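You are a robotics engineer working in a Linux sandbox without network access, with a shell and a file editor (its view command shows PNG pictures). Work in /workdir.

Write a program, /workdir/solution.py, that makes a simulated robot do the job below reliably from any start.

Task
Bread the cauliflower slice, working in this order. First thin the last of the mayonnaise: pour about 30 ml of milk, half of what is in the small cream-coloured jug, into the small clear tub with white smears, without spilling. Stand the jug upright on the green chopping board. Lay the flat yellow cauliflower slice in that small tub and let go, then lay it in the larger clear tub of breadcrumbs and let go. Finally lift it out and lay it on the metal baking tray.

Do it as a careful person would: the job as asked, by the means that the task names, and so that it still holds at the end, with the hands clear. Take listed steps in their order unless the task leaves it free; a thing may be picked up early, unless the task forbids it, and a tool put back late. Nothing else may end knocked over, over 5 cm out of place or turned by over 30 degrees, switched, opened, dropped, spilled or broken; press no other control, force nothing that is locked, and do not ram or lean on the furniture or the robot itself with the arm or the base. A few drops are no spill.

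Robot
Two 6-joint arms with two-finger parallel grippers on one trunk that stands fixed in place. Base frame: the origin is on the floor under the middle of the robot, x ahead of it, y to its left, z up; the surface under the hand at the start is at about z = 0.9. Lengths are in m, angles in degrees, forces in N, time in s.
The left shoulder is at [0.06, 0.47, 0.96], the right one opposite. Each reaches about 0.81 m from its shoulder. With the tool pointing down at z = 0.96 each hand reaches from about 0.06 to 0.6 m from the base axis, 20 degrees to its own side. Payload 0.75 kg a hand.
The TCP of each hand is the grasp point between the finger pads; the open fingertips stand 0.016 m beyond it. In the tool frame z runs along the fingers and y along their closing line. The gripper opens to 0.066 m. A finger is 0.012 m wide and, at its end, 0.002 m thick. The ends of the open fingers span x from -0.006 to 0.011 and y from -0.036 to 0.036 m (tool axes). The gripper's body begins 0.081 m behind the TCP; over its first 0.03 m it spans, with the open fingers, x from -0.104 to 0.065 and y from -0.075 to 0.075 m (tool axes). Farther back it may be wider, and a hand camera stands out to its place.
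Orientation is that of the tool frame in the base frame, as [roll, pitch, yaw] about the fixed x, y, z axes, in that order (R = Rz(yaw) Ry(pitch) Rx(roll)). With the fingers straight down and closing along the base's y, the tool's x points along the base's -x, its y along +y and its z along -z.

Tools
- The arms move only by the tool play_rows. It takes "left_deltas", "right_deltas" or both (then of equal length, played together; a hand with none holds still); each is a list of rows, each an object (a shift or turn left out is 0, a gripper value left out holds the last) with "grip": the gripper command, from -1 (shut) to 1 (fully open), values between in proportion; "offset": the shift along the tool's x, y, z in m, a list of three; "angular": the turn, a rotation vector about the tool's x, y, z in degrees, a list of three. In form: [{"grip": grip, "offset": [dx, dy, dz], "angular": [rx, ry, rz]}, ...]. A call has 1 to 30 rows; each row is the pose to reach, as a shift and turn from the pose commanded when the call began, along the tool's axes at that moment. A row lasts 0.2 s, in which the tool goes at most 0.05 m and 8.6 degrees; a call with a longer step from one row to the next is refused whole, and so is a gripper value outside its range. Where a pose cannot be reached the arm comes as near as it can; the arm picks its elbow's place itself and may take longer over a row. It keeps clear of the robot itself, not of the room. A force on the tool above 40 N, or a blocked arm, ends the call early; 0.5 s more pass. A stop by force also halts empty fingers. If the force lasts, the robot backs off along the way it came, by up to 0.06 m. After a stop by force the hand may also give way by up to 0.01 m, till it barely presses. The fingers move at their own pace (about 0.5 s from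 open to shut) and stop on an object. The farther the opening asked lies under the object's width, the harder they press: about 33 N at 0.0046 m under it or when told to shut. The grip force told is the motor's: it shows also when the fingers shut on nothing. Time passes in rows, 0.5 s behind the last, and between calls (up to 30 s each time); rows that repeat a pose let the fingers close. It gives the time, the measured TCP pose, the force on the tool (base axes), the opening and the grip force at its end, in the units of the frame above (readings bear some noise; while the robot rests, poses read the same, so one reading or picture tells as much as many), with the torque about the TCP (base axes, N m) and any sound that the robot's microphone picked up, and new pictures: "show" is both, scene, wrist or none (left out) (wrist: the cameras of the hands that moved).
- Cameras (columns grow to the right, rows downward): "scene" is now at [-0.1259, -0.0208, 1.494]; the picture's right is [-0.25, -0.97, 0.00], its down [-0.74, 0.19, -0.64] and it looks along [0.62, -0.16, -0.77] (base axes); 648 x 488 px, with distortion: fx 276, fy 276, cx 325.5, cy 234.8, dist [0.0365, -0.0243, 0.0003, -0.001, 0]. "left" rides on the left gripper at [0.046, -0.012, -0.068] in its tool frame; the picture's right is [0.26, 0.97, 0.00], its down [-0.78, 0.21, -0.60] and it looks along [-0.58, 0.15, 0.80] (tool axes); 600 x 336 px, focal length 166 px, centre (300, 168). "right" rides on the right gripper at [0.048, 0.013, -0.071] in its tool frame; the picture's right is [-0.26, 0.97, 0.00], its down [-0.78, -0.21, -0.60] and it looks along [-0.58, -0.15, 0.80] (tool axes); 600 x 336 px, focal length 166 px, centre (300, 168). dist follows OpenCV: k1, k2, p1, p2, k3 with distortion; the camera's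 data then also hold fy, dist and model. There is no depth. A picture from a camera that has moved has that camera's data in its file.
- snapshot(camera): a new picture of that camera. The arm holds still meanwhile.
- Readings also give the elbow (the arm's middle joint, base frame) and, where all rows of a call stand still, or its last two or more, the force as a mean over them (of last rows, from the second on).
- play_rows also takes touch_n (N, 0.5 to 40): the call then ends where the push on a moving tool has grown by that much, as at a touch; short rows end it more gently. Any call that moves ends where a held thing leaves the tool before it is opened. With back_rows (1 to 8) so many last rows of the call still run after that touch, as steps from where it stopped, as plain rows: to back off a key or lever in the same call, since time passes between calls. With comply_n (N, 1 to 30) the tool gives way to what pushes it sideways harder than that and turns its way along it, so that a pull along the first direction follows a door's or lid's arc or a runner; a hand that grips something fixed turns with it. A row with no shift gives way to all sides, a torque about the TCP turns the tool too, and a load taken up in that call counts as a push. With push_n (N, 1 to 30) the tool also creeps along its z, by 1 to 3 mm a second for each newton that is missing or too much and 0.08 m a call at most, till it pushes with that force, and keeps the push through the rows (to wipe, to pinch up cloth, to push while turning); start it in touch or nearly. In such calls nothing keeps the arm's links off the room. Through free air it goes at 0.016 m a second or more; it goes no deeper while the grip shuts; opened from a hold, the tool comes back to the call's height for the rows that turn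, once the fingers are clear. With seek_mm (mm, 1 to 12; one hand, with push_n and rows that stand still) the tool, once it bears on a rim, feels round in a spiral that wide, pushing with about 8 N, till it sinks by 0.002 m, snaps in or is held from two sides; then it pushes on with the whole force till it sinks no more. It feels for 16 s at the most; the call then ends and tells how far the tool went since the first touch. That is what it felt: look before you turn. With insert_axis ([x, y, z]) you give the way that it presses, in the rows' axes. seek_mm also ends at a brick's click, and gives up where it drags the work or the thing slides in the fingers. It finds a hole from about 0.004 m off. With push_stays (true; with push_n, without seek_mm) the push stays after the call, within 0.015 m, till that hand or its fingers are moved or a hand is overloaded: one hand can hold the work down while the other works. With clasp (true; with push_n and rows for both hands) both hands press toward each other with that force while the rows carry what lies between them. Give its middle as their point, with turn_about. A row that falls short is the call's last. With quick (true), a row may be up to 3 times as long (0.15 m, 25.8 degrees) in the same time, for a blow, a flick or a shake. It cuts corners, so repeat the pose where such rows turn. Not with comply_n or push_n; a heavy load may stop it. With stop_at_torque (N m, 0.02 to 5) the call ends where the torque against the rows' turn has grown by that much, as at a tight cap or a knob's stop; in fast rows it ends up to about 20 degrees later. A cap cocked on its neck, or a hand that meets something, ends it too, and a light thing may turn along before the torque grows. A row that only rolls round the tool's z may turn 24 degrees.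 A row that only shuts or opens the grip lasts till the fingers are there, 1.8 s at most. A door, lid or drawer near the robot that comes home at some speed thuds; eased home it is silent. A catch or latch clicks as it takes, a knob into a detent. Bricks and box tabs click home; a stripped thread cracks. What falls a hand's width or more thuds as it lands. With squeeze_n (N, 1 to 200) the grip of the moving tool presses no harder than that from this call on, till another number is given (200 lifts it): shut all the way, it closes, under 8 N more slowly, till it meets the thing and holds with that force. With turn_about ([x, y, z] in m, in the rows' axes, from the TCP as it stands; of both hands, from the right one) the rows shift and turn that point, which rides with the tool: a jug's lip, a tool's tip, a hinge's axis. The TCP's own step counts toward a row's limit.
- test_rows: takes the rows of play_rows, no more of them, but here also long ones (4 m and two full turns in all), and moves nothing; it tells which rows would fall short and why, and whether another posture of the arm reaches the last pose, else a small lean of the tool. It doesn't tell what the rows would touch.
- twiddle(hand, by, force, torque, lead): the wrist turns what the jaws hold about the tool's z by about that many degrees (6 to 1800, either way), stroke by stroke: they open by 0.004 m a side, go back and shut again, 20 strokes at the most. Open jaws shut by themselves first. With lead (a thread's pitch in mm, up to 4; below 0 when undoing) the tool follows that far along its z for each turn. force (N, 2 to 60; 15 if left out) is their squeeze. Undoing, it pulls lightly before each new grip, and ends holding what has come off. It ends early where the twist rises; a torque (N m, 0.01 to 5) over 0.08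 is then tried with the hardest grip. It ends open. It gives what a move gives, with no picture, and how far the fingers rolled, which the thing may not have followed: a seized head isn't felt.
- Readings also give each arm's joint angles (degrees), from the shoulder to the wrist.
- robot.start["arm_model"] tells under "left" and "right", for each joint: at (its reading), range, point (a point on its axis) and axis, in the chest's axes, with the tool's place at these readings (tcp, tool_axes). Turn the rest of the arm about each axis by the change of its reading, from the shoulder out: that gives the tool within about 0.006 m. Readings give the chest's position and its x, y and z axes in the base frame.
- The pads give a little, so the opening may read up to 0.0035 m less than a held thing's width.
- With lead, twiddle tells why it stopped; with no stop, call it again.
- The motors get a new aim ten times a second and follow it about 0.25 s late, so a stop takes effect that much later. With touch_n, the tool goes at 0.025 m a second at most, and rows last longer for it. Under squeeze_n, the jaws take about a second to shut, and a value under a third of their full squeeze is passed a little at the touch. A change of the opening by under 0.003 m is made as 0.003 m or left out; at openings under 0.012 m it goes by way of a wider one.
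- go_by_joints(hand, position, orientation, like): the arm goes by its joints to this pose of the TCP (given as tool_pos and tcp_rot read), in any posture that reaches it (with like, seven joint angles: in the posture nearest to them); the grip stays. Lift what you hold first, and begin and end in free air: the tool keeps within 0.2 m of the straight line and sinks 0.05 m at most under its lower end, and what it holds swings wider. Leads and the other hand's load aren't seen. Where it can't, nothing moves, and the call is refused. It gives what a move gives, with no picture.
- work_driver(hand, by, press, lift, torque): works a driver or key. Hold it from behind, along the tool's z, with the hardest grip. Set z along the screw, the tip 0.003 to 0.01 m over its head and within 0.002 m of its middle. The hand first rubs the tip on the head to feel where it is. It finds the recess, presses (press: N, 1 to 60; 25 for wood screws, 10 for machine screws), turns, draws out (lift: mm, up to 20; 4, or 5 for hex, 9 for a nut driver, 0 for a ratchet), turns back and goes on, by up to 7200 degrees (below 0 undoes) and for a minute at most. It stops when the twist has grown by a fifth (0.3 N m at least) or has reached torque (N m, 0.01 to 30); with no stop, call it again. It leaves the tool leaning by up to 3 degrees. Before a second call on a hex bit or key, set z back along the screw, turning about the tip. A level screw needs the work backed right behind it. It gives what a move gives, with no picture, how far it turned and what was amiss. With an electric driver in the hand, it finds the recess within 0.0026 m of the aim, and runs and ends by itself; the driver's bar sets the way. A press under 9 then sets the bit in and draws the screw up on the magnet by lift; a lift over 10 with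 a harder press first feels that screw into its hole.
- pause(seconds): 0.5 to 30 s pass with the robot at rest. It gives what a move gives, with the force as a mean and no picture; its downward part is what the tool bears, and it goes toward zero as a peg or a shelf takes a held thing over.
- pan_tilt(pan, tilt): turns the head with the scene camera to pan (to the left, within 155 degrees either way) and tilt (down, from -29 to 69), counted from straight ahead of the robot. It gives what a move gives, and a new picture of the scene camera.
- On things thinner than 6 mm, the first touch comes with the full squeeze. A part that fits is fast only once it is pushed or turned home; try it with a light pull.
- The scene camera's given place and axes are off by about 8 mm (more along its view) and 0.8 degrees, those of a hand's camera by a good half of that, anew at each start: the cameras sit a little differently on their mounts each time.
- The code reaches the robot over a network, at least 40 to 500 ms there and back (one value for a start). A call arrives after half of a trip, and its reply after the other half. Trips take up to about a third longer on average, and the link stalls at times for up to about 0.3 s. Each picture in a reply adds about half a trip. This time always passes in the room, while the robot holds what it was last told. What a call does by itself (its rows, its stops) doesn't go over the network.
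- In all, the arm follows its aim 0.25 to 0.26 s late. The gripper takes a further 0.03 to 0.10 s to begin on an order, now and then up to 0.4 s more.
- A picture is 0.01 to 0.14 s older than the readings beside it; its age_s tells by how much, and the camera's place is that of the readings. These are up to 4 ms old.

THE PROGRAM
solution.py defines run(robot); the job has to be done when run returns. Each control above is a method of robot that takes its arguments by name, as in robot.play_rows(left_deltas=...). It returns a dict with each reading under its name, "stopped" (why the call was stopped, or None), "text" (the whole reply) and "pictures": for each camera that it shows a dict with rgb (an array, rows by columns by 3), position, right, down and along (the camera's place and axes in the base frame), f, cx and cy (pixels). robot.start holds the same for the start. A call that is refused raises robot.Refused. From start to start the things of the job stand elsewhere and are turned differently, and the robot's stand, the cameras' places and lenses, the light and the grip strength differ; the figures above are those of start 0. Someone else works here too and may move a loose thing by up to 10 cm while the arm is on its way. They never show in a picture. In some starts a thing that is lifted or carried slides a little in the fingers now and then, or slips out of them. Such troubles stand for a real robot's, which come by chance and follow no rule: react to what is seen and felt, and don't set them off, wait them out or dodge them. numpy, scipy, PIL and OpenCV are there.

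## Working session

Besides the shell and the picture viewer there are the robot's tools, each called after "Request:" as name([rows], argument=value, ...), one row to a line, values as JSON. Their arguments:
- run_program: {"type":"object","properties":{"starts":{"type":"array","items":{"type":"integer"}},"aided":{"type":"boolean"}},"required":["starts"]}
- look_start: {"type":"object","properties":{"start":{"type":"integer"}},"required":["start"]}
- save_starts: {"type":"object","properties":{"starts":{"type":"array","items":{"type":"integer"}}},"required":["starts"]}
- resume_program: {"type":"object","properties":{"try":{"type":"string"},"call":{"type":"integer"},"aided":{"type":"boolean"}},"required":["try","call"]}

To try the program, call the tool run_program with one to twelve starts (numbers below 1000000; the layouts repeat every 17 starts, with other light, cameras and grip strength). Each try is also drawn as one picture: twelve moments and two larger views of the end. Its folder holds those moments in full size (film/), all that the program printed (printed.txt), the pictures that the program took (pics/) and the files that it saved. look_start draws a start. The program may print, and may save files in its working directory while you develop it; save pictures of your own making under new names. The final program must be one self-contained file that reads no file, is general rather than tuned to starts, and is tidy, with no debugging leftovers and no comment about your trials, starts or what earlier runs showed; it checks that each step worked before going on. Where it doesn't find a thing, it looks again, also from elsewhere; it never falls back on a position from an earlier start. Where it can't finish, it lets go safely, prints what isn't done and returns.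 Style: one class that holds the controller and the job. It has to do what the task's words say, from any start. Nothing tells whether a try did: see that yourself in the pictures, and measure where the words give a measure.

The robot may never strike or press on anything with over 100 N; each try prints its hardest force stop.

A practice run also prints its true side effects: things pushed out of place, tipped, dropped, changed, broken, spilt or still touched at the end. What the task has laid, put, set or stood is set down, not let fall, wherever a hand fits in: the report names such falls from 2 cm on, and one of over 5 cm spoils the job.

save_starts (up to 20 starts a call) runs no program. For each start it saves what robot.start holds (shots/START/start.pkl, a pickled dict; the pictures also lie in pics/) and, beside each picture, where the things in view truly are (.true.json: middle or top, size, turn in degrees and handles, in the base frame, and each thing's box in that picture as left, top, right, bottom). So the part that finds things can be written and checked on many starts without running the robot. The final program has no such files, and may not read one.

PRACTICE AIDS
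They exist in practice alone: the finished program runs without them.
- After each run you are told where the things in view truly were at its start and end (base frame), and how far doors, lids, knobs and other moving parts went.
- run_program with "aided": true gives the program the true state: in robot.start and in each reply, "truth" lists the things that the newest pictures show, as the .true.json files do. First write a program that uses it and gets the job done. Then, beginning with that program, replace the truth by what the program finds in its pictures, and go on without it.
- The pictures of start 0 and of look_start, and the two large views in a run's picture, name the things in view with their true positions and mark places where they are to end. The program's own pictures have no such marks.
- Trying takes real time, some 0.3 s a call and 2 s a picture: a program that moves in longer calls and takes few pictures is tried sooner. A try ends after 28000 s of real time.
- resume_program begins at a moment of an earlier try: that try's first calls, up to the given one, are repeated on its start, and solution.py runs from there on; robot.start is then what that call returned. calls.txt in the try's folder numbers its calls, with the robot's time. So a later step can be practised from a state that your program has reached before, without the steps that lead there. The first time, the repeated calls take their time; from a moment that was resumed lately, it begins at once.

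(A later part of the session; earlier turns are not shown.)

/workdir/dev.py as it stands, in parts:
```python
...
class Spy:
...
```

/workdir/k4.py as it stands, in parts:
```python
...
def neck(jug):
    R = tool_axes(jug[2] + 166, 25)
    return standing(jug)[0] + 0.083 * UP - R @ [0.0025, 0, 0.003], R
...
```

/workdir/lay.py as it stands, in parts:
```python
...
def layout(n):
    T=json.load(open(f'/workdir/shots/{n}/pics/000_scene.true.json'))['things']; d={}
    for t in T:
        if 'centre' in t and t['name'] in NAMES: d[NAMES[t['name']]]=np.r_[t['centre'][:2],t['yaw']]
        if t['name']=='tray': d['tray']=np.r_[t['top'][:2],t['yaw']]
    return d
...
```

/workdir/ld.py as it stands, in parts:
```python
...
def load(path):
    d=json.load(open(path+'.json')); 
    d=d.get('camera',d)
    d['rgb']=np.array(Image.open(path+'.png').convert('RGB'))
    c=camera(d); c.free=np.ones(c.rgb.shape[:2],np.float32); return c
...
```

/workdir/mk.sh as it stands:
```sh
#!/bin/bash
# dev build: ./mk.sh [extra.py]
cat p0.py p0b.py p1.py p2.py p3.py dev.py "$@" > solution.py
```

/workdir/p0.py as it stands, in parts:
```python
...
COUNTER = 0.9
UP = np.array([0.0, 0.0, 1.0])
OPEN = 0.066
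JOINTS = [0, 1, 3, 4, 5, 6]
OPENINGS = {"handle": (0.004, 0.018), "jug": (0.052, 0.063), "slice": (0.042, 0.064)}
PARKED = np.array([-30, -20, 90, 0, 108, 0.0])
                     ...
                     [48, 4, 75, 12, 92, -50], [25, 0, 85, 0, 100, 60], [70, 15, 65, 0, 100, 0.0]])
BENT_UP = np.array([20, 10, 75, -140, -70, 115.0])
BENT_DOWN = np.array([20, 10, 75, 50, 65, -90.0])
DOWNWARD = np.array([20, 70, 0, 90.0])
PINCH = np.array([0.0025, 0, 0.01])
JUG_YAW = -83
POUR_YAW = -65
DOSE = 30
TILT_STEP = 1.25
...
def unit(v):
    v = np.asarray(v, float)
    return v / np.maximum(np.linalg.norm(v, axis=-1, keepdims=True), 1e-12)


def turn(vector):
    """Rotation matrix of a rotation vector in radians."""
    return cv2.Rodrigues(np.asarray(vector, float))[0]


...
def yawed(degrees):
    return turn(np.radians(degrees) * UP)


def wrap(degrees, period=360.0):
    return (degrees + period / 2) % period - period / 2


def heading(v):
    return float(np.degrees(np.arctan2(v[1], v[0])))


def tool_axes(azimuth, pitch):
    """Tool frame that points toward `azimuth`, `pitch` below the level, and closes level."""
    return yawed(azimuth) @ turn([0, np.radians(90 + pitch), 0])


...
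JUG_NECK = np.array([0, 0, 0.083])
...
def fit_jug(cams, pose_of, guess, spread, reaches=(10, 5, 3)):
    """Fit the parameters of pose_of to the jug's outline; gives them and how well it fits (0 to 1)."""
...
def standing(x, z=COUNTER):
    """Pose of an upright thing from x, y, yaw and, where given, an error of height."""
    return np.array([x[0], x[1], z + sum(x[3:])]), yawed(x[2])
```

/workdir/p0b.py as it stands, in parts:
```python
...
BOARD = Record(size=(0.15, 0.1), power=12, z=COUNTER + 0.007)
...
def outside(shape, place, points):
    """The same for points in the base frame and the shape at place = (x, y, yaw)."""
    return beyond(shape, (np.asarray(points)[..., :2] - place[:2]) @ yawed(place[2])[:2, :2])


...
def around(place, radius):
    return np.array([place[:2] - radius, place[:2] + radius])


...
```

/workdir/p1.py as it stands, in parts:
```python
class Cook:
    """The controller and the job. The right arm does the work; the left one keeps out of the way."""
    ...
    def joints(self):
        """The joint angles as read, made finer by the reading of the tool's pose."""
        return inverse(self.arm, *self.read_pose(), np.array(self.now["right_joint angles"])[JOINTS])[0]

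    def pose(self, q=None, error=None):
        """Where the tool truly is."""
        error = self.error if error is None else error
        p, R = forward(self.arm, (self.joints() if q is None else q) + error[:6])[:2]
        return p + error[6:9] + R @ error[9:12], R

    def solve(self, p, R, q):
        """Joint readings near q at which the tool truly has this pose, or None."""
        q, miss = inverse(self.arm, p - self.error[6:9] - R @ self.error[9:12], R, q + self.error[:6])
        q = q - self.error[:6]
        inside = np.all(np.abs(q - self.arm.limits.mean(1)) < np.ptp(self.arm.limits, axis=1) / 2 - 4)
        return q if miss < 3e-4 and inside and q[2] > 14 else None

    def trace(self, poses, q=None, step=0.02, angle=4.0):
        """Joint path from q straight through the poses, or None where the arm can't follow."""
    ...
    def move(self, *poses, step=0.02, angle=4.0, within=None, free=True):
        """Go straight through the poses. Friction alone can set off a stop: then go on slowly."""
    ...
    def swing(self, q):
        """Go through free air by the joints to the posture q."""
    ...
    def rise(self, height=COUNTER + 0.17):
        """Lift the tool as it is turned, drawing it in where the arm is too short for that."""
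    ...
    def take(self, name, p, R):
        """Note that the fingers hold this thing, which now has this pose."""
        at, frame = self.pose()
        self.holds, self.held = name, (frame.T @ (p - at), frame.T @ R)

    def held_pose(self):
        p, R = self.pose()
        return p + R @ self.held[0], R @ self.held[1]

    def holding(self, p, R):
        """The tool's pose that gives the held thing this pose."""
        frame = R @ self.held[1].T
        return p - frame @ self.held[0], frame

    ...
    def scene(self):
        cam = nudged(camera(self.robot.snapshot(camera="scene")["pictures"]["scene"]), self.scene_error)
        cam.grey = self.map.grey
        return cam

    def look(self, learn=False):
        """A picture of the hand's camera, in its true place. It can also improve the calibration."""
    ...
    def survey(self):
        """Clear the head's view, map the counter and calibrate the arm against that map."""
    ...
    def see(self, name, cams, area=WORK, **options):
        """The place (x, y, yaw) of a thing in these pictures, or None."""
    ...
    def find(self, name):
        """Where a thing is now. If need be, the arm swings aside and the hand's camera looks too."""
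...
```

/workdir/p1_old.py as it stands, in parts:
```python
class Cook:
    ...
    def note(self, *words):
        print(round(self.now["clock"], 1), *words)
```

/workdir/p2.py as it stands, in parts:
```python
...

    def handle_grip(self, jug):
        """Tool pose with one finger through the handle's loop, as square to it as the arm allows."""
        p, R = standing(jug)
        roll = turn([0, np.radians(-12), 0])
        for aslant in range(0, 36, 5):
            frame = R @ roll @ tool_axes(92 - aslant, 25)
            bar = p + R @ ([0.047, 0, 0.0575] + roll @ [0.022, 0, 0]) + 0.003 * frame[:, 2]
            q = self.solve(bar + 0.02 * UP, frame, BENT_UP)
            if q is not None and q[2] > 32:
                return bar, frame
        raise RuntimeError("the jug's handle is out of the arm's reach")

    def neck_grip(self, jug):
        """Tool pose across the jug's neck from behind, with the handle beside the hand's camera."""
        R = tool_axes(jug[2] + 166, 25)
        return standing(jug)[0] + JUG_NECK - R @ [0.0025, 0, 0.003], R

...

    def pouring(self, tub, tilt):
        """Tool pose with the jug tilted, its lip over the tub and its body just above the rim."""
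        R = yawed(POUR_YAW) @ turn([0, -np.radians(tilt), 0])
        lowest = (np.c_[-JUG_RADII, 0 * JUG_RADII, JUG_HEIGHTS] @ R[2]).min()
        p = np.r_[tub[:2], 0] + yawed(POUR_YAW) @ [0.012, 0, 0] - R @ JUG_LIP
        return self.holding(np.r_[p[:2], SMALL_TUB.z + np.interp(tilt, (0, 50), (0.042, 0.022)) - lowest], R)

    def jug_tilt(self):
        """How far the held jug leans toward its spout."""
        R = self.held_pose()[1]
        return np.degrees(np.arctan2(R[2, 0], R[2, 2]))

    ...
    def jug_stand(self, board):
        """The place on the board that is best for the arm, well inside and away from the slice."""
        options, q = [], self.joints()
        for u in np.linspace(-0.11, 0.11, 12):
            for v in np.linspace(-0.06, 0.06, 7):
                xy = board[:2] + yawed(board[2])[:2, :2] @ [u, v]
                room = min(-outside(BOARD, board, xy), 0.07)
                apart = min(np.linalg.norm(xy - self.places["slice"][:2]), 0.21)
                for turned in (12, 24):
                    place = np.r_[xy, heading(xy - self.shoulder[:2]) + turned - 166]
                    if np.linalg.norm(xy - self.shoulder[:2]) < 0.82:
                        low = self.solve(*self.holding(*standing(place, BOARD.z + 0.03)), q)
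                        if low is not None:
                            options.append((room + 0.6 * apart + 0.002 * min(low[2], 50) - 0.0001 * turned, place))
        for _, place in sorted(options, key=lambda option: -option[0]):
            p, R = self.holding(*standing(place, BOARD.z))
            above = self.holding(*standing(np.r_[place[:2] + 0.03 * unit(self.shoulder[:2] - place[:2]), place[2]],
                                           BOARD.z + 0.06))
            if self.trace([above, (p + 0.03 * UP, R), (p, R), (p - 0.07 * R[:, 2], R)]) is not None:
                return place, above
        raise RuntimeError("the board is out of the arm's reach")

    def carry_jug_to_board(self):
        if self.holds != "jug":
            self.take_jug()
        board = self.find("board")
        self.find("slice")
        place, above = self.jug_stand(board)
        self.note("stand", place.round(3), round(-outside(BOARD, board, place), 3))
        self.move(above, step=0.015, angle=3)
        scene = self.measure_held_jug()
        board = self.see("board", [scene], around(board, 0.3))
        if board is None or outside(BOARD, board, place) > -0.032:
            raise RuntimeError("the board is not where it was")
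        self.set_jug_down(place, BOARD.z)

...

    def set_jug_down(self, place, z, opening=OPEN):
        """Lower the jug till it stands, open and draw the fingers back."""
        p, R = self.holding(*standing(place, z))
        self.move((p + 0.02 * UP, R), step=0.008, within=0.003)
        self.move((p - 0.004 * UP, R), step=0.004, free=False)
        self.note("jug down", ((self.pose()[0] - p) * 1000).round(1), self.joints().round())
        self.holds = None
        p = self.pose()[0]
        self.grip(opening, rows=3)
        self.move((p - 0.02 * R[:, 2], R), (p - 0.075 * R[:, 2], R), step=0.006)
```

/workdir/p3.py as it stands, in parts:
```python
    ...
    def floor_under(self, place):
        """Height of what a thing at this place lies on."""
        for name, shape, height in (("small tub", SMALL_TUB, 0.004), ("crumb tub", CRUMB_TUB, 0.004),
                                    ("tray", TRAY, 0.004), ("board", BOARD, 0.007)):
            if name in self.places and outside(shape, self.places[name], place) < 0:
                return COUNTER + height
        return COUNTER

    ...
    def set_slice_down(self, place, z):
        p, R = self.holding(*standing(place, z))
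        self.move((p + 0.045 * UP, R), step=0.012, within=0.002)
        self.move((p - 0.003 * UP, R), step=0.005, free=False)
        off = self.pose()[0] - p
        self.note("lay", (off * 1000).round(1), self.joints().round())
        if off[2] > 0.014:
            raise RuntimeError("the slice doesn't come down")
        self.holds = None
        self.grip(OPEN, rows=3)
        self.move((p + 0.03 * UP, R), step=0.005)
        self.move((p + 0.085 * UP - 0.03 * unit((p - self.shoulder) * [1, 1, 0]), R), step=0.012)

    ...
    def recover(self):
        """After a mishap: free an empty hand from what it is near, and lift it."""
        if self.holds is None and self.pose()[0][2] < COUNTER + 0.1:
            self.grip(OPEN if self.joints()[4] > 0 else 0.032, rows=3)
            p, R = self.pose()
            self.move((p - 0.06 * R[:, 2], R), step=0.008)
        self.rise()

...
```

View /workdir/v/a.png

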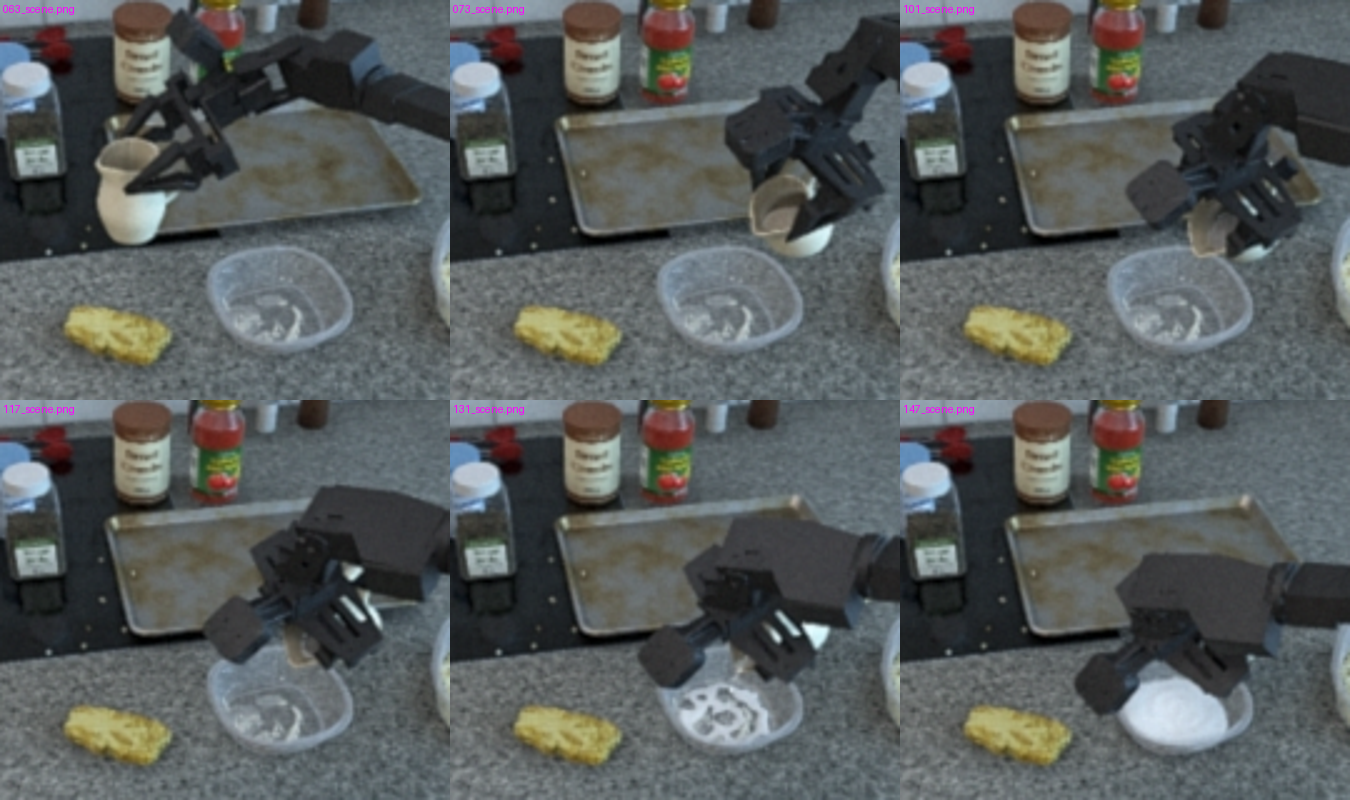

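View /workdir/v/b.png

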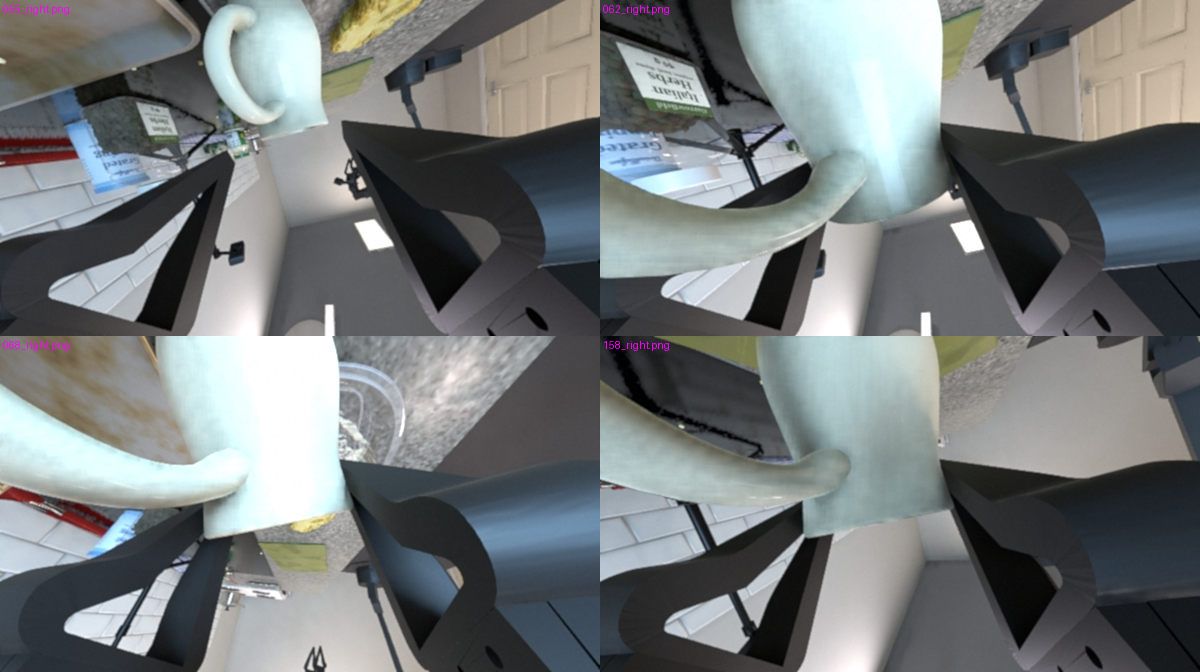

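```bash
cd /workdir && cat k6.py lay.py ld.py; python - <<'E'
from lay import layout
for n in range(17):
    L=layout(n); print(n,{k:[round(float(x),3) for x in v] for k,v in L.items()} if isinstance(L,dict) else L)
E
```

```text
from ld import *
from lay import layout
np.set_printoptions(suppress=True,linewidth=200,precision=3)
c=Cook.__new__(Cook); vars(c).update(pickle.load(open('runs/021_start43/state1.pkl','rb'))); c.error=c.error*0
for n in range(17):
    L=layout(n); jug=np.r_[L['jug'][:2]-[0.02,0],JUG_YAW]; L.setdefault('board',np.array([0.488,0.159,2]))
    p,R=c.neck_grip(jug); q=c.solve(p,R,BENT_DOWN); c.held=(R.T@(standing(jug)[0]-p),R.T@standing(jug)[1])
    views=[c.solve(np.r_[jug[:2] + [aside, -0.13], COUNTER + 0.2], tool_axes(azimuth, 60), BENT_DOWN) for aside, azimuth in ((-0.03, 80), (-0.1, 70), (-0.16, 55))]
    v=[x for x in views if x is not None][0]
    ok=c.trace([(p-0.11*R[:,2]+0.021*UP,R),(p,R)],v) is not None
    path=c.trace([(p+0.075*UP,R)]+[c.pouring(L['tub'],t) for t in (0,15,30,45,60,75,88,60,30,0)],q)
    c.joints=lambda:path[-1]; c.places['slice']=L['slice']
    try:
        place,above=c.jug_stand(L['board']); pp=c.trace([above,c.holding(*standing(place,BOARD.z))])
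        print(n,v.round(),ok,path[:,2].min().round(),place,round(-outside(BOARD,L['board'],place),3),pp[-1].round(),pp[:,4].min().round())
    except RuntimeError as e: print(n,e)
import json,numpy as np
NAMES={'milk jug':'jug','mayonnaise tub':'tub','narrow cauliflower slice':'slice','crumb tub':'crumbs','chopping board':'board'}
def layout(n):
    T=json.load(open(f'/workdir/shots/{n}/pics/000_scene.true.json'))['things']; d={}
    for t in T:
        if 'centre' in t and t['name'] in NAMES: d[NAMES[t['name']]]=np.r_[t['centre'][:2],t['yaw']]
        if t['name']=='tray': d['tray']=np.r_[t['top'][:2],t['yaw']]
    return d
if __name__=='__main__':
    for n in range(17):
        d=layout(n); print(n,' '.join(f"{k} {v[0]:.3f},{v[1]:.3f},{v[2]:.0f} |" for k,v in sorted(d.items())))
import json,numpy as np
from PIL import Image
exec(open('/workdir/p0.py').read()+open('/workdir/p0b.py').read()); exec(open('/workdir/x0.py').read())
from lay import layout
def load(path):
    d=json.load(open(path+'.json')); 
    d=d.get('camera',d)
    d['rgb']=np.array(Image.open(path+'.png').convert('RGB'))
    c=camera(d); c.free=np.ones(c.rgb.shape[:2],np.float32); return c
import pickle
exec(open('/workdir/p1.py').read()+open('/workdir/p2.py').read()+open('/workdir/p3.py').read()); Cook.note=lambda s,*w:None
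def offline(n=0):
    return Cook(Record(start=pickle.load(open(f'/workdir/shots/{n}/start.pkl','rb'))))
0 {'jug': [0.518, -0.04, 0.0], 'tub': [0.42, -0.17, -90.0], 'slice': [0.3, -0.01, 67.0], 'tray': [0.67, -0.25, -90.0], 'crumbs': [0.336, -0.48, -87.0], 'board': [0.388, 0.211, 16.0]}
1 {'jug': [0.518, -0.09, 0.0], 'tub': [0.388, -0.246, -84.0], 'slice': [0.386, -0.063, -120.0], 'tray': [0.67, -0.3, -90.0], 'crumbs': [0.362, -0.522, -123.0], 'board': [0.404, 0.243, -79.0]}
2 {'jug': [0.518, -0.14, 0.0], 'tub': [0.42, -0.27, -90.0], 'slice': [0.354, -0.041, -116.0], 'tray': [0.67, -0.35, -90.0], 'crumbs': [0.323, -0.532, 1.0], 'board': [0.42, 0.222, -140.0]}
3 {'jug': [0.518, -0.04, 0.0], 'tub': [0.301, -0.177, 111.0], 'slice': [0.278, 0.003, -2.0], 'tray': [0.67, -0.25, -90.0], 'board': [0.348, 0.293, 178.0], 'crumbs': [0.354, -0.407, -88.0]}
4 {'jug': [0.518, -0.04, 0.0], 'tub': [0.42, -0.17, -90.0], 'slice': [0.356, 0.004, 146.0], 'tray': [0.67, -0.25, -90.0], 'crumbs': [0.343, -0.407, 80.0], 'board': [0.401, 0.266, 33.0]}
5 {'jug': [0.568, -0.14, 0.0], 'tub': [0.419, -0.281, 177.0], 'slice': [0.338, -0.113, -108.0], 'tray': [0.72, -0.35, -90.0], 'crumbs': [0.383, -0.527, -1.0], 'board': [0.403, 0.205, 82.0]}
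6 {'jug': [0.518, -0.19, 0.0], 'tub': [0.353, -0.295, 177.0], 'slice': [0.271, -0.118, -70.0], 'tray': [0.67, -0.4, -90.0], 'crumbs': [0.36, -0.551, -121.0], 'board': [0.397, 0.147, 65.0]}
7 {'jug': [0.568, -0.14, 0.0], 'tub': [0.376, -0.294, 179.0], 'slice': [0.36, -0.097, 66.0], 'tray': [0.72, -0.35, -90.0], 'crumbs': [0.381, -0.521, 9.0], 'board': [0.441, 0.23, 162.0]}
8 {'jug': [0.568, -0.09, 0.0], 'tub': [0.496, -0.221, -180.0], 'slice': [0.33, -0.052, -93.0], 'tray': [0.72, -0.3, -90.0], 'crumbs': [0.402, -0.524, -94.0], 'board': [0.438, 0.248, -155.0]}
9 {'jug': [0.518, -0.14, 0.0], 'tub': [0.424, -0.279, 173.0], 'slice': [0.283, -0.084, -25.0], 'tray': [0.67, -0.35, -90.0], 'crumbs': [0.332, -0.525, 173.0]}
10 {'jug': [0.518, -0.09, 0.0], 'tub': [0.313, -0.229, 95.0], 'slice': [0.344, -0.036, 127.0], 'tray': [0.67, -0.3, -90.0], 'crumbs': [0.329, -0.487, 114.0], 'board': [0.466, 0.17, 6.0]}
11 {'jug': [0.518, -0.04, 0.0], 'tub': [0.42, -0.17, -90.0], 'slice': [0.375, -0.038, -171.0], 'tray': [0.67, -0.25, -90.0], 'crumbs': [0.333, -0.421, -2.0], 'board': [0.378, 0.273, 10.0]}
12 {'jug': [0.518, -0.14, 0.0], 'tub': [0.419, -0.282, -179.0], 'slice': [0.338, -0.126, -91.0], 'tray': [0.67, -0.35, -90.0], 'board': [0.358, 0.176, 154.0], 'crumbs': [0.322, -0.57, 92.0]}
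13 {'jug': [0.518, -0.04, 0.0], 'tub': [0.405, -0.182, -4.0], 'slice': [0.39, -0.009, -106.0], 'tray': [0.67, -0.25, -90.0], 'board': [0.358, 0.309, -176.0], 'crumbs': [0.342, -0.428, 54.0]}
14 {'jug': [0.518, -0.04, 0.0], 'tub': [0.42, -0.17, -90.0], 'slice': [0.311, -0.012, -153.0], 'tray': [0.67, -0.25, -90.0], 'crumbs': [0.35, -0.386, -74.0], 'board': [0.464, 0.231, 8.0]}
15 {'jug': [0.518, -0.04, 0.0], 'tub': [0.421, -0.179, 171.0], 'slice': [0.283, 0.017, 148.0], 'tray': [0.67, -0.25, -90.0], 'board': [0.373, 0.325, -164.0], 'crumbs': [0.373, -0.466, 91.0]}
16 {'jug': [0.518, -0.09, 0.0], 'tub': [0.376, -0.236, -10.0], 'slice': [0.388, -0.055, -74.0], 'tray': [0.67, -0.3, -90.0], 'board': [0.403, 0.25, 99.0], 'crumbs': [0.354, -0.568, -91.0]}
```

```bash
cd /workdir && cat > k7.py <<'E'
from ld import *
from lay import layout
np.set_printoptions(suppress=True,linewidth=200,precision=3)
c=Cook.__new__(Cook); vars(c).update(pickle.load(open('runs/021_start43/state1.pkl','rb'))); c.error=c.error*0
print(c.arm.limits.T)
def grip(xy,az,pitch,z=0):
    R=tool_axes(az,pitch); return np.r_[xy,COUNTER+z]+JUG_NECK-R@[0.0025,0,0.003],R
def sol(p,R):
    rad=heading(p-c.shoulder); az=heading(R[:,2]); d=wrap(az-rad)
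    return c.solve(p,R,np.array([rad,30,70,np.clip(1.3*d,-80,80),50,np.clip(-1.6*d,-110,110)]))
for xy in ([.498,-.04],[.548,-.09],[.548,-.14],[.498,-.19]):
  for pitch in (30,45,55):
    print(xy,pitch,' '.join(f"{az}:"+('--' if (q:=sol(*grip(xy,az,pitch,0.015))) is None else f"{q[2]:.0f}/{q[4]:.0f}") for az in (-50,-40,-30,-20,-10,0,20,35,50,70,80,90,100,110)))
for pitch in (25,30,35,40,45,50):
    r=[d for d in np.arange(0.6,0.82,0.002) if (q:=sol(*grip(c.shoulder[:2]+d*np.array([.4,.9165]),66.4,pitch,0.007+0.02))) is not None and q[2]>22]
    print(pitch,max(r), sol(*grip(c.shoulder[:2]+max(r)*np.array([.4,.9165]),66.4,pitch,0.027)).round())
for n in range(17):
    L=layout(n); L.setdefault('board',np.array([0.488,0.159,2])); b=L['board']
    g=np.stack(np.meshgrid(np.linspace(-.15,.15,61),np.linspace(-.1,.1,41)),-1).reshape(-1,2)@yawed(b[2])[:2,:2].T+b[:2]
    print(n,[round(np.linalg.norm(g[outside(BOARD,b,g)<-m]-c.shoulder[:2],axis=1).min(),3) for m in (0.035,0.045,0.06)])
E
python k7.py
```

```text
[[-175. -104.    2. -175. -105. -175.]
 [ 175.   70.  178.  175.  126.  175.]]
[0.498, -0.04] 30 -50:-- -40:-- -30:-- -20:46/80 -10:61/68 0:71/56 20:86/32 35:91/14 50:92/10 70:85/33 80:79/45 90:71/57 100:59/69 110:44/82
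[0.498, -0.04] 45 -50:-- -40:-- -30:-- -20:32/87 -10:49/74 0:59/63 20:72/44 35:77/35 50:78/33 70:72/45 80:66/54 90:58/64 100:47/75 110:29/88
[0.498, -0.04] 55 -50:-- -40:-- -30:-- -20:-- -10:36/82 0:47/72 20:60/58 35:64/51 50:65/51 70:60/58 80:54/65 90:46/73 100:34/84 110:--
[0.548, -0.09] 30 -50:-- -40:-- -30:35/86 -20:54/72 -10:66/60 0:76/48 20:87/24 35:91/8 50:89/17 70:80/41 80:72/53 90:62/65 100:47/78 110:15/94
[0.548, -0.09] 45 -50:-- -40:-- -30:-- -20:41/79 -10:54/67 0:63/57 20:73/40 35:76/33 50:75/36 70:67/51 80:59/61 90:49/72 100:33/84 110:--
[0.548, -0.09] 55 -50:-- -40:-- -30:-- -20:23/89 -10:41/77 0:50/68 20:60/55 35:63/51 50:62/53 70:54/63 80:47/71 90:35/81 100:-- 110:--
[0.548, -0.14] 30 -50:-- -40:42/90 -30:59/78 -20:71/66 -10:80/54 0:87/42 20:97/18 35:99/5 50:96/21 70:86/45 80:78/56 90:69/68 100:56/80 110:38/93
[0.548, -0.14] 45 -50:-- -40:32/94 -30:49/81 -20:61/70 -10:69/60 0:76/50 20:84/34 35:85/30 50:83/35 70:75/52 80:68/61 90:59/72 100:47/83 110:27/97
[0.548, -0.14] 55 -50:-- -40:19/100 -30:40/86 -20:52/76 -10:59/68 0:65/60 20:72/49 35:74/47 50:72/50 70:64/61 80:58/69 90:50/78 100:38/88 110:--
[0.498, -0.19] 30 -50:63/94 -40:74/84 -30:84/73 -20:93/63 -10:100/52 0:106/41 20:114/16 35:115/3 50:112/22 70:103/46 80:97/57 90:89/68 100:80/78 110:69/89
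[0.498, -0.19] 45 -50:60/92 -40:70/82 -30:78/73 -20:85/63 -10:91/54 0:96/44 20:102/28 35:103/24 50:101/32 70:94/49 80:88/58 90:82/68 100:74/77 110:65/87
[0.498, -0.19] 55 -50:58/92 -40:66/83 -30:73/75 -20:79/67 -10:84/59 0:88/52 20:93/42 35:94/40 50:92/44 70:86/56 80:82/63 90:76/71 100:70/79 110:62/87
25 0.7680000000000001 [66. 59. 25. -0. 31.  0.]
30 0.7560000000000001 [66. 57. 25. -0. 38. -0.]
35 0.7420000000000001 [66. 56. 25. -0. 44. -0.]
40 0.7280000000000001 [66. 55. 23. -0. 52. -0.]
45 0.7120000000000001 [66. 54. 23. -0. 58. -0.]
50 0.6940000000000001 [66. 53. 24. -0. 64. -0.]
0 [np.float64(0.628), np.float64(0.638), np.float64(0.656)]
1 [np.float64(0.658), np.float64(0.669), np.float64(0.687)]
2 [np.float64(0.647), np.float64(0.659), np.float64(0.676)]
3 [np.float64(0.718), np.float64(0.725), np.float64(0.738)]
4 [np.float64(0.677), np.float64(0.688), np.float64(0.706)]
5 [np.float64(0.626), np.float64(0.637), np.float64(0.655)]
6 [np.float64(0.587), np.float64(0.597), np.float64(0.612)]
7 [np.float64(0.714), np.float64(0.72), np.float64(0.731)]
8 [np.float64(0.678), np.float64(0.689), np.float64(0.707)]
9 [np.float64(0.638), np.float64(0.648), np.float64(0.665)]
10 [np.float64(0.633), np.float64(0.643), np.float64(0.66)]
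11 [np.float64(0.689), np.float64(0.698), np.float64(0.714)]
12 [np.float64(0.646), np.float64(0.651), np.float64(0.659)]
13 [np.float64(0.726), np.float64(0.734), np.float64(0.749)]
14 [np.float64(0.685), np.float64(0.695), np.float64(0.711)]
15 [np.float64(0.731), np.float64(0.74), np.float64(0.757)]
16 [np.float64(0.663), np.float64(0.674), np.float64(0.692)]
```

```bash
cd /workdir && for f in p0 p0b p1 p2 p3; do cp $f.py ${f}_v3.py; done; cat ed.py; cat > e2.py <<'E'
s=open('p2.py').read()
a=s.index("    def handle_grip"); b=s.index("    def pouring")
new='''    def neck_grip(self, jug, side, pitch):
        """Tool pose across the jug's neck. Side 0 comes from the spout, side 180 from the handle."""
        R = tool_axes(jug[2] + side, pitch)
        return standing(jug)[0] + JUG_NECK - R @ [0.0025, 0, NECK_DEPTH], R

    def posture(self, p, R):
        """Joint angles for a pose with the wrist bent down and the elbow not stretched, or None."""
        radial = heading(p - self.shoulder)
        aside = np.clip(wrap(heading(R[:, 2]) - radial), -60, 60)
        q = self.solve(p, R, np.array([radial, 30, 70, 1.3 * aside, 50, -1.6 * aside]))
        return q if q is not None and q[2] > 32 and q[4] > 12 else None

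    def look_at_jug(self):
        """Bring the hand beside the jug; gives its x, y, yaw and height over the counter."""
        jug = self.find("jug")
        self.rise()
        for aside, azimuth in ((-0.03, 80), (-0.1, 70), (-0.16, 55)):
            q = self.posture(np.r_[jug[:2] + [aside, -0.13], COUNTER + 0.2], tool_axes(azimuth, 60))
            if q is not None:
                self.swing(q)
                wrist = self.look(learn=True)
                seen = self.see("jug", [self.scene(), wrist], around(jug, 0.18))
                if seen is not None:
                    return np.r_[seen[:2], wrap(seen[2]), self.floor_under(seen) - COUNTER]
        raise RuntimeError("the jug is not where it was")

    def grip_jug(self, jug, side, pitch):
        """Measure the jug from nearer and nearer, then grip its neck. Gives its place."""
        p, R = self.neck_grip(jug, side, pitch)
        self.swing(self.posture(p - 0.11 * R[:, 2] + 0.05 * UP, R))
        for back, spread in ((0.11, [0.008, 0.008, 4, 0.003]), (0.07, [0.005, 0.005, 2, 0.003])):
            self.move((p - back * R[:, 2], R), step=0.012)
            jug, fit = fit_jug([self.look()], standing, jug, np.array(spread))
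            self.note("jug", jug.round(4), round(fit, 2))
            if fit < 0.58:
                raise RuntimeError("the jug is not where it was")
            p, R = self.neck_grip(jug, side, pitch)
        self.move((p - 0.043 * R[:, 2], R), step=0.008, within=0.0015)
        self.move((p, R), step=0.006, within=0.0015)
        self.note("at", ((self.pose()[0] - p) @ R * 1000).round(1), self.joints().round())
        opening = self.grip(0, rows=4, squeeze_n=200)
        self.note("grip", opening, self.now["right_grip_force"])
        if opening < OPENINGS["jug"][0]:
            raise RuntimeError("the fingers missed the jug's neck")
        self.places["jug"] = jug[:3]
        self.take("jug", *standing(jug))
        return jug

    def turn_jug(self, jug):
        """Turn the jug on the spot, as far as the arm can, so that its handle comes toward the hand."""
        radial = heading(jug[:2] - self.shoulder[:2])
        azimuths = [a for a in radial + np.arange(-80, 81, 2)
                    if self.posture(*self.neck_grip(np.r_[jug[:2], a, 0.015], 0, TURN_PITCH)) is not None]
        wanted, options = wrap(radial + 35 - POUR_SIDE - jug[2]), []
        for side in (38, 20, 0, -20, -38, 150, 180, 210):
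            first = radial + wrap(jug[2] + side - radial)
            if azimuths and azimuths[0] <= first <= azimuths[-1]:
                options.append((np.clip(first + wanted, azimuths[0], azimuths[-1]) - first, side))
        if not options:
            raise RuntimeError("the jug is out of the arm's reach")
        change, side = max(options, key=lambda option: abs(option[0]))
        jug = self.grip_jug(jug, side, TURN_PITCH)
        self.note("turn", side, change)
        self.move(*[self.holding(*standing(jug + [0, 0, angle, 0.015])) for angle in np.linspace(0, change, 7)],
                  step=0.005, angle=2)
        jug[2] += change
        self.set_jug_down(*standing(jug))
        self.rise()
        return jug

    def take_jug(self):
        """Lift the jug by its neck from behind. Held so, it hangs upright and lands upright if it slips."""
        self.grip(OPEN)
        jug = self.look_at_jug()
        for _ in range(3):
            if self.posture(*self.neck_grip(jug, POUR_SIDE, POUR_PITCH)) is None:
                jug = self.turn_jug(jug)
        self.grip_jug(jug, POUR_SIDE, POUR_PITCH)
        p, R = self.pose()
        self.move((p + 0.02 * UP, R), (p + 0.075 * UP + 0.03 * unit((self.shoulder - p) * [1, 1, 0]), R), step=0.008)

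    def measure_held_jug(self):
        """Find how the jug lies in the fingers."""
        p, R = self.held_pose()
        axes = yawed(POUR_SIDE)

        def pose_of(x):
            frame = R @ turn(axes @ np.radians(x[3:]))
            return p + R @ (JUG_NECK + axes @ x[:3]) - frame @ JUG_NECK, frame

        cams = [self.look(), self.scene()]
        for wider in (1, 2, 4):
            x, fit = fit_jug(cams, pose_of, np.zeros(6), wider * np.array([0.003, 0.0015, 0.004, 1.5, 4, 3]),
                             (16, 8, 4, 3))
            self.note("held", np.round(x[:3] * 1000, 1), np.round(x[3:], 1), round(fit, 2))
            if fit > 0.5:
                break
        return cams[1]

'''
s=s[:a]+new+s[b:]
s=s.replace("turned - 166]","turned - POUR_SIDE]").replace("self.set_jug_down(place, BOARD.z)","self.set_jug_down(*standing(place, BOARD.z))")
s=s.replace("def set_jug_down(self, place, z, opening=OPEN):","def set_jug_down(self, foot, frame):").replace("p, R = self.holding(*standing(place, z))\n        self.move((p + 0.02 * UP, R), step=0.008, within=0.003)","p, R = self.holding(foot, frame)\n        self.move((p + 0.015 * UP, R), step=0.008, within=0.003)").replace("self.grip(opening, rows=3)","self.grip(OPEN, rows=3)")
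open('p2.py','w').write(s)
s=open('p0.py').read()
s=s.replace('JUG_YAW = -83\nPOUR_YAW = -65\n','NECK_DEPTH = 0.003\nTURN_PITCH = 35\nPOUR_PITCH = 45\nPOUR_SIDE = 150\nPOUR_YAW = -80\n')
s=s.replace('BENT_UP = np.array([20, 10, 75, -140, -70, 115.0])\nBENT_DOWN = np.array([20, 10, 75, 50, 65, -90.0])\n','')
s=s.replace('"handle": (0.004, 0.018), ','')
open('p0.py','w').write(s)
E
python e2.py
cat > x13.py <<'E'

def truth(c, name='milk jug'):
    t=[t for t in c.robot.snapshot(camera='scene')['truth'] if t['name']==name]
    return t and (t[0]['centre'],t[0]['yaw'],t[0]['tilt'])

def run(robot):
    global NECK_DEPTH, POUR_SIDE, JUG_NECK
    c=Cook(Spy(robot)); c.survey(); c.grip(OPEN); jug=c.look_at_jug(); jug=c.turn_jug(jug)
    c.note("==== STEP", 1)
    for pitch,depth,side,z in ((45,0.003,150,0.083),(45,-0.004,150,0.083),(35,-0.004,152,0.085),(55,0.0,150,0.083),(45,-0.004,160,0.086)):
        NECK_DEPTH=depth; POUR_SIDE=side; JUG_NECK=np.array([0,0,z])
        try:
            jug=c.grip_jug(jug,side,pitch); op=c.now['right_opening']
            c.measure_held_jug()
            p,R=c.pose(); f=standing(jug)[0]+0.075*UP+0.04*unit((c.shoulder-p)*[1,1,0])
            def at(t):
                F=yawed(-80)@turn([0,-np.radians(t),0]); return c.holding(f+JUG_NECK-F@JUG_NECK,F)
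            c.move((p+0.02*UP,R),at(0),step=0.008,angle=3)
            out=[]
            for t in (30,60):
                c.move(at(t),angle=3); out.append((round(c.jug_tilt(),1),truth(c)[2]))
            c.measure_held_jug()
            c.move(at(0),angle=3); out.append((round(c.jug_tilt(),1),truth(c)[2]))
            c.measure_held_jug()
            print('VAR',pitch,depth,side,z,op,c.now['right_opening'],c.now['right_grip_force'],out); c.note('VAR',pitch,depth,side,z,op,out)
            jug[2]=-72
            c.set_jug_down(*standing(jug)); c.rise()
        except RuntimeError as e:
            print('VAR',pitch,depth,side,z,e); c.note('MISHAP',e)
            if c.holds: c.set_jug_down(*standing(jug))
            c.recover()
E
./mk.sh x13.py; cat > k8.py <<'E'
from ld import *
from lay import layout
np.set_printoptions(suppress=True,linewidth=200,precision=3)
c=Cook.__new__(Cook); vars(c).update(pickle.load(open('runs/021_start43/state1.pkl','rb'))); c.error=c.error*0
for n in (0,1,2,5,6,8):
    L=layout(n); jug=np.r_[L['jug'][:2]-[0.02,0],0,0]
    radial=heading(jug[:2]-c.shoulder[:2])
    az=[a for a in radial + np.arange(-80, 81, 2) if c.posture(*c.neck_grip(np.r_[jug[:2], a, 0.015], 0, TURN_PITCH)) is not None]
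    ch=np.clip(38+wrap(radial+35-POUR_SIDE),az[0],az[-1])-38
    p,R=c.neck_grip(jug,38,TURN_PITCH); q=c.posture(p-0.11*R[:,2]+0.05*UP,R); c.held=(R.T@(standing(jug)[0]-p),R.T@standing(jug)[1])
    path=c.trace([(p-0.11*R[:,2],R),(p,R)]+[c.holding(*standing(jug + [0, 0, angle, 0.015])) for angle in np.linspace(0, ch, 7)],q)
    jug[2]=ch; p,R=c.neck_grip(jug,POUR_SIDE,POUR_PITCH); q2=c.posture(p,R); c.held=(R.T@(standing(jug)[0]-p),R.T@standing(jug)[1])
    pp=c.trace([(p + 0.075 * UP + 0.03 * unit((c.shoulder - p) * [1, 1, 0]), R)]+[c.pouring(L['tub'],t) for t in (0,15,30,45,60,75,88,60,30,0)],q2)
    print(n,round(az[0]),round(az[-1]),len(az),round(ch),q.round(),path[:,4].min().round(),q2.round(),c.posture(p-0.11*R[:,2]+0.05*UP,R).round(),pp[:,2].min().round(),np.abs(pp).max(0).round())
E
python k8.py
```

```text
def sub(f,a,b):
    s=open(f).read(); assert s.count(a)==1,(f,a,s.count(a)); open(f,'w').write(s.replace(a,b))
def between(f,a,b,new):
    s=open(f).read(); assert s.count(a)==1 and s.count(b)>=1,(f,a,b); i=s.index(a); j=s.index(b,i); open(f,'w').write(s[:i]+new+s[j:])
0 -24 112 69 -62 [ 49.   1.  97. -19.  28.  23.] 15.0 [ 34.  36.  62.  42.  60. -69.] [ 26.  26.  54.  40.  79. -63.] 61.0 [ 56.  34. 103.  47.  95.  68.]
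1 -39 121 81 -74 [ 43.  -6. 105. -10.  26.  12.] 10.0 [ 31.  25.  80.  42.  48. -66.] [ 23.  12.  75.  38.  67. -60.] 79.0 [ 53.  23. 113.  48.  87.  78.]Traceback (most recent call last):
  File "/workdir/k8.py", line 14, in <module>
    print(n,round(az[0]),round(az[-1]),len(az),round(ch),q.round(),path[:,4].min().round(),q2.round(),c.posture(p-0.11*R[:,2]+0.05*UP,R).round(),pp[:,2].min().round(),np.abs(pp).max(0).round())
                                                                   ~~~~^^^^^
TypeError: 'NoneType' object is not subscriptable
```

```bash
cd /workdir && sed -i 's/^TURN_PITCH = 35/TURN_PITCH = 44/' p0.py && python k8.py && ./mk.sh x13.py && python -c "import solution"
```

```text
0 -20 108 65 -58 [ 48.   6.  83. -10.  45.  14.] 29.0 [ 33.  38.  58.  42.  64. -72.] [ 25.  30.  47.  41.  84. -65.] 58.0 [ 56.  36. 103.  47.  95.  71.]
1 -37 119 79 -74 [43. -0. 92. -5. 43.  7.] 25.0 [ 31.  25.  80.  42.  48. -66.] [ 23.  12.  75.  38.  67. -60.] 79.0 [ 53.  23. 113.  48.  87.  78.]
2 -43 117 81 -78 [36. -6. 99.  2. 42. -3.] 22.0 [ 26.  19.  89.  44.  46. -70.] [ 18.   6.  84.  39.  66. -62.] 87.0 [ 48.  17. 107.  50.  84.  81.]
5 -40 108 75 -78 [32.  1. 90.  7. 43. -9.] 26.0 [ 24.  28.  75.  42.  52. -68.] [ 16.  16.  70.  39.  70. -62.] 74.0 [ 47.  26. 107.  50.  82.  83.]
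6 -47 113 81 -82 [ 29. -11. 104.  10.  42. -14.] 21.0 [ 21.  14.  97.  47.  45. -73.] [ 12.   1.  90.  40.  66. -64.] 94.0 [ 53.  21. 120.  48.  85.  85.]
8 -24 100 63 -62 [38.  7. 83.  0. 44. -0.] 29.0 [ 26.  40.  54.  42.  67. -72.] [ 19.  34.  40.  41.  87. -65.] 54.0 [45. 38. 89. 50. 88. 74.]
```

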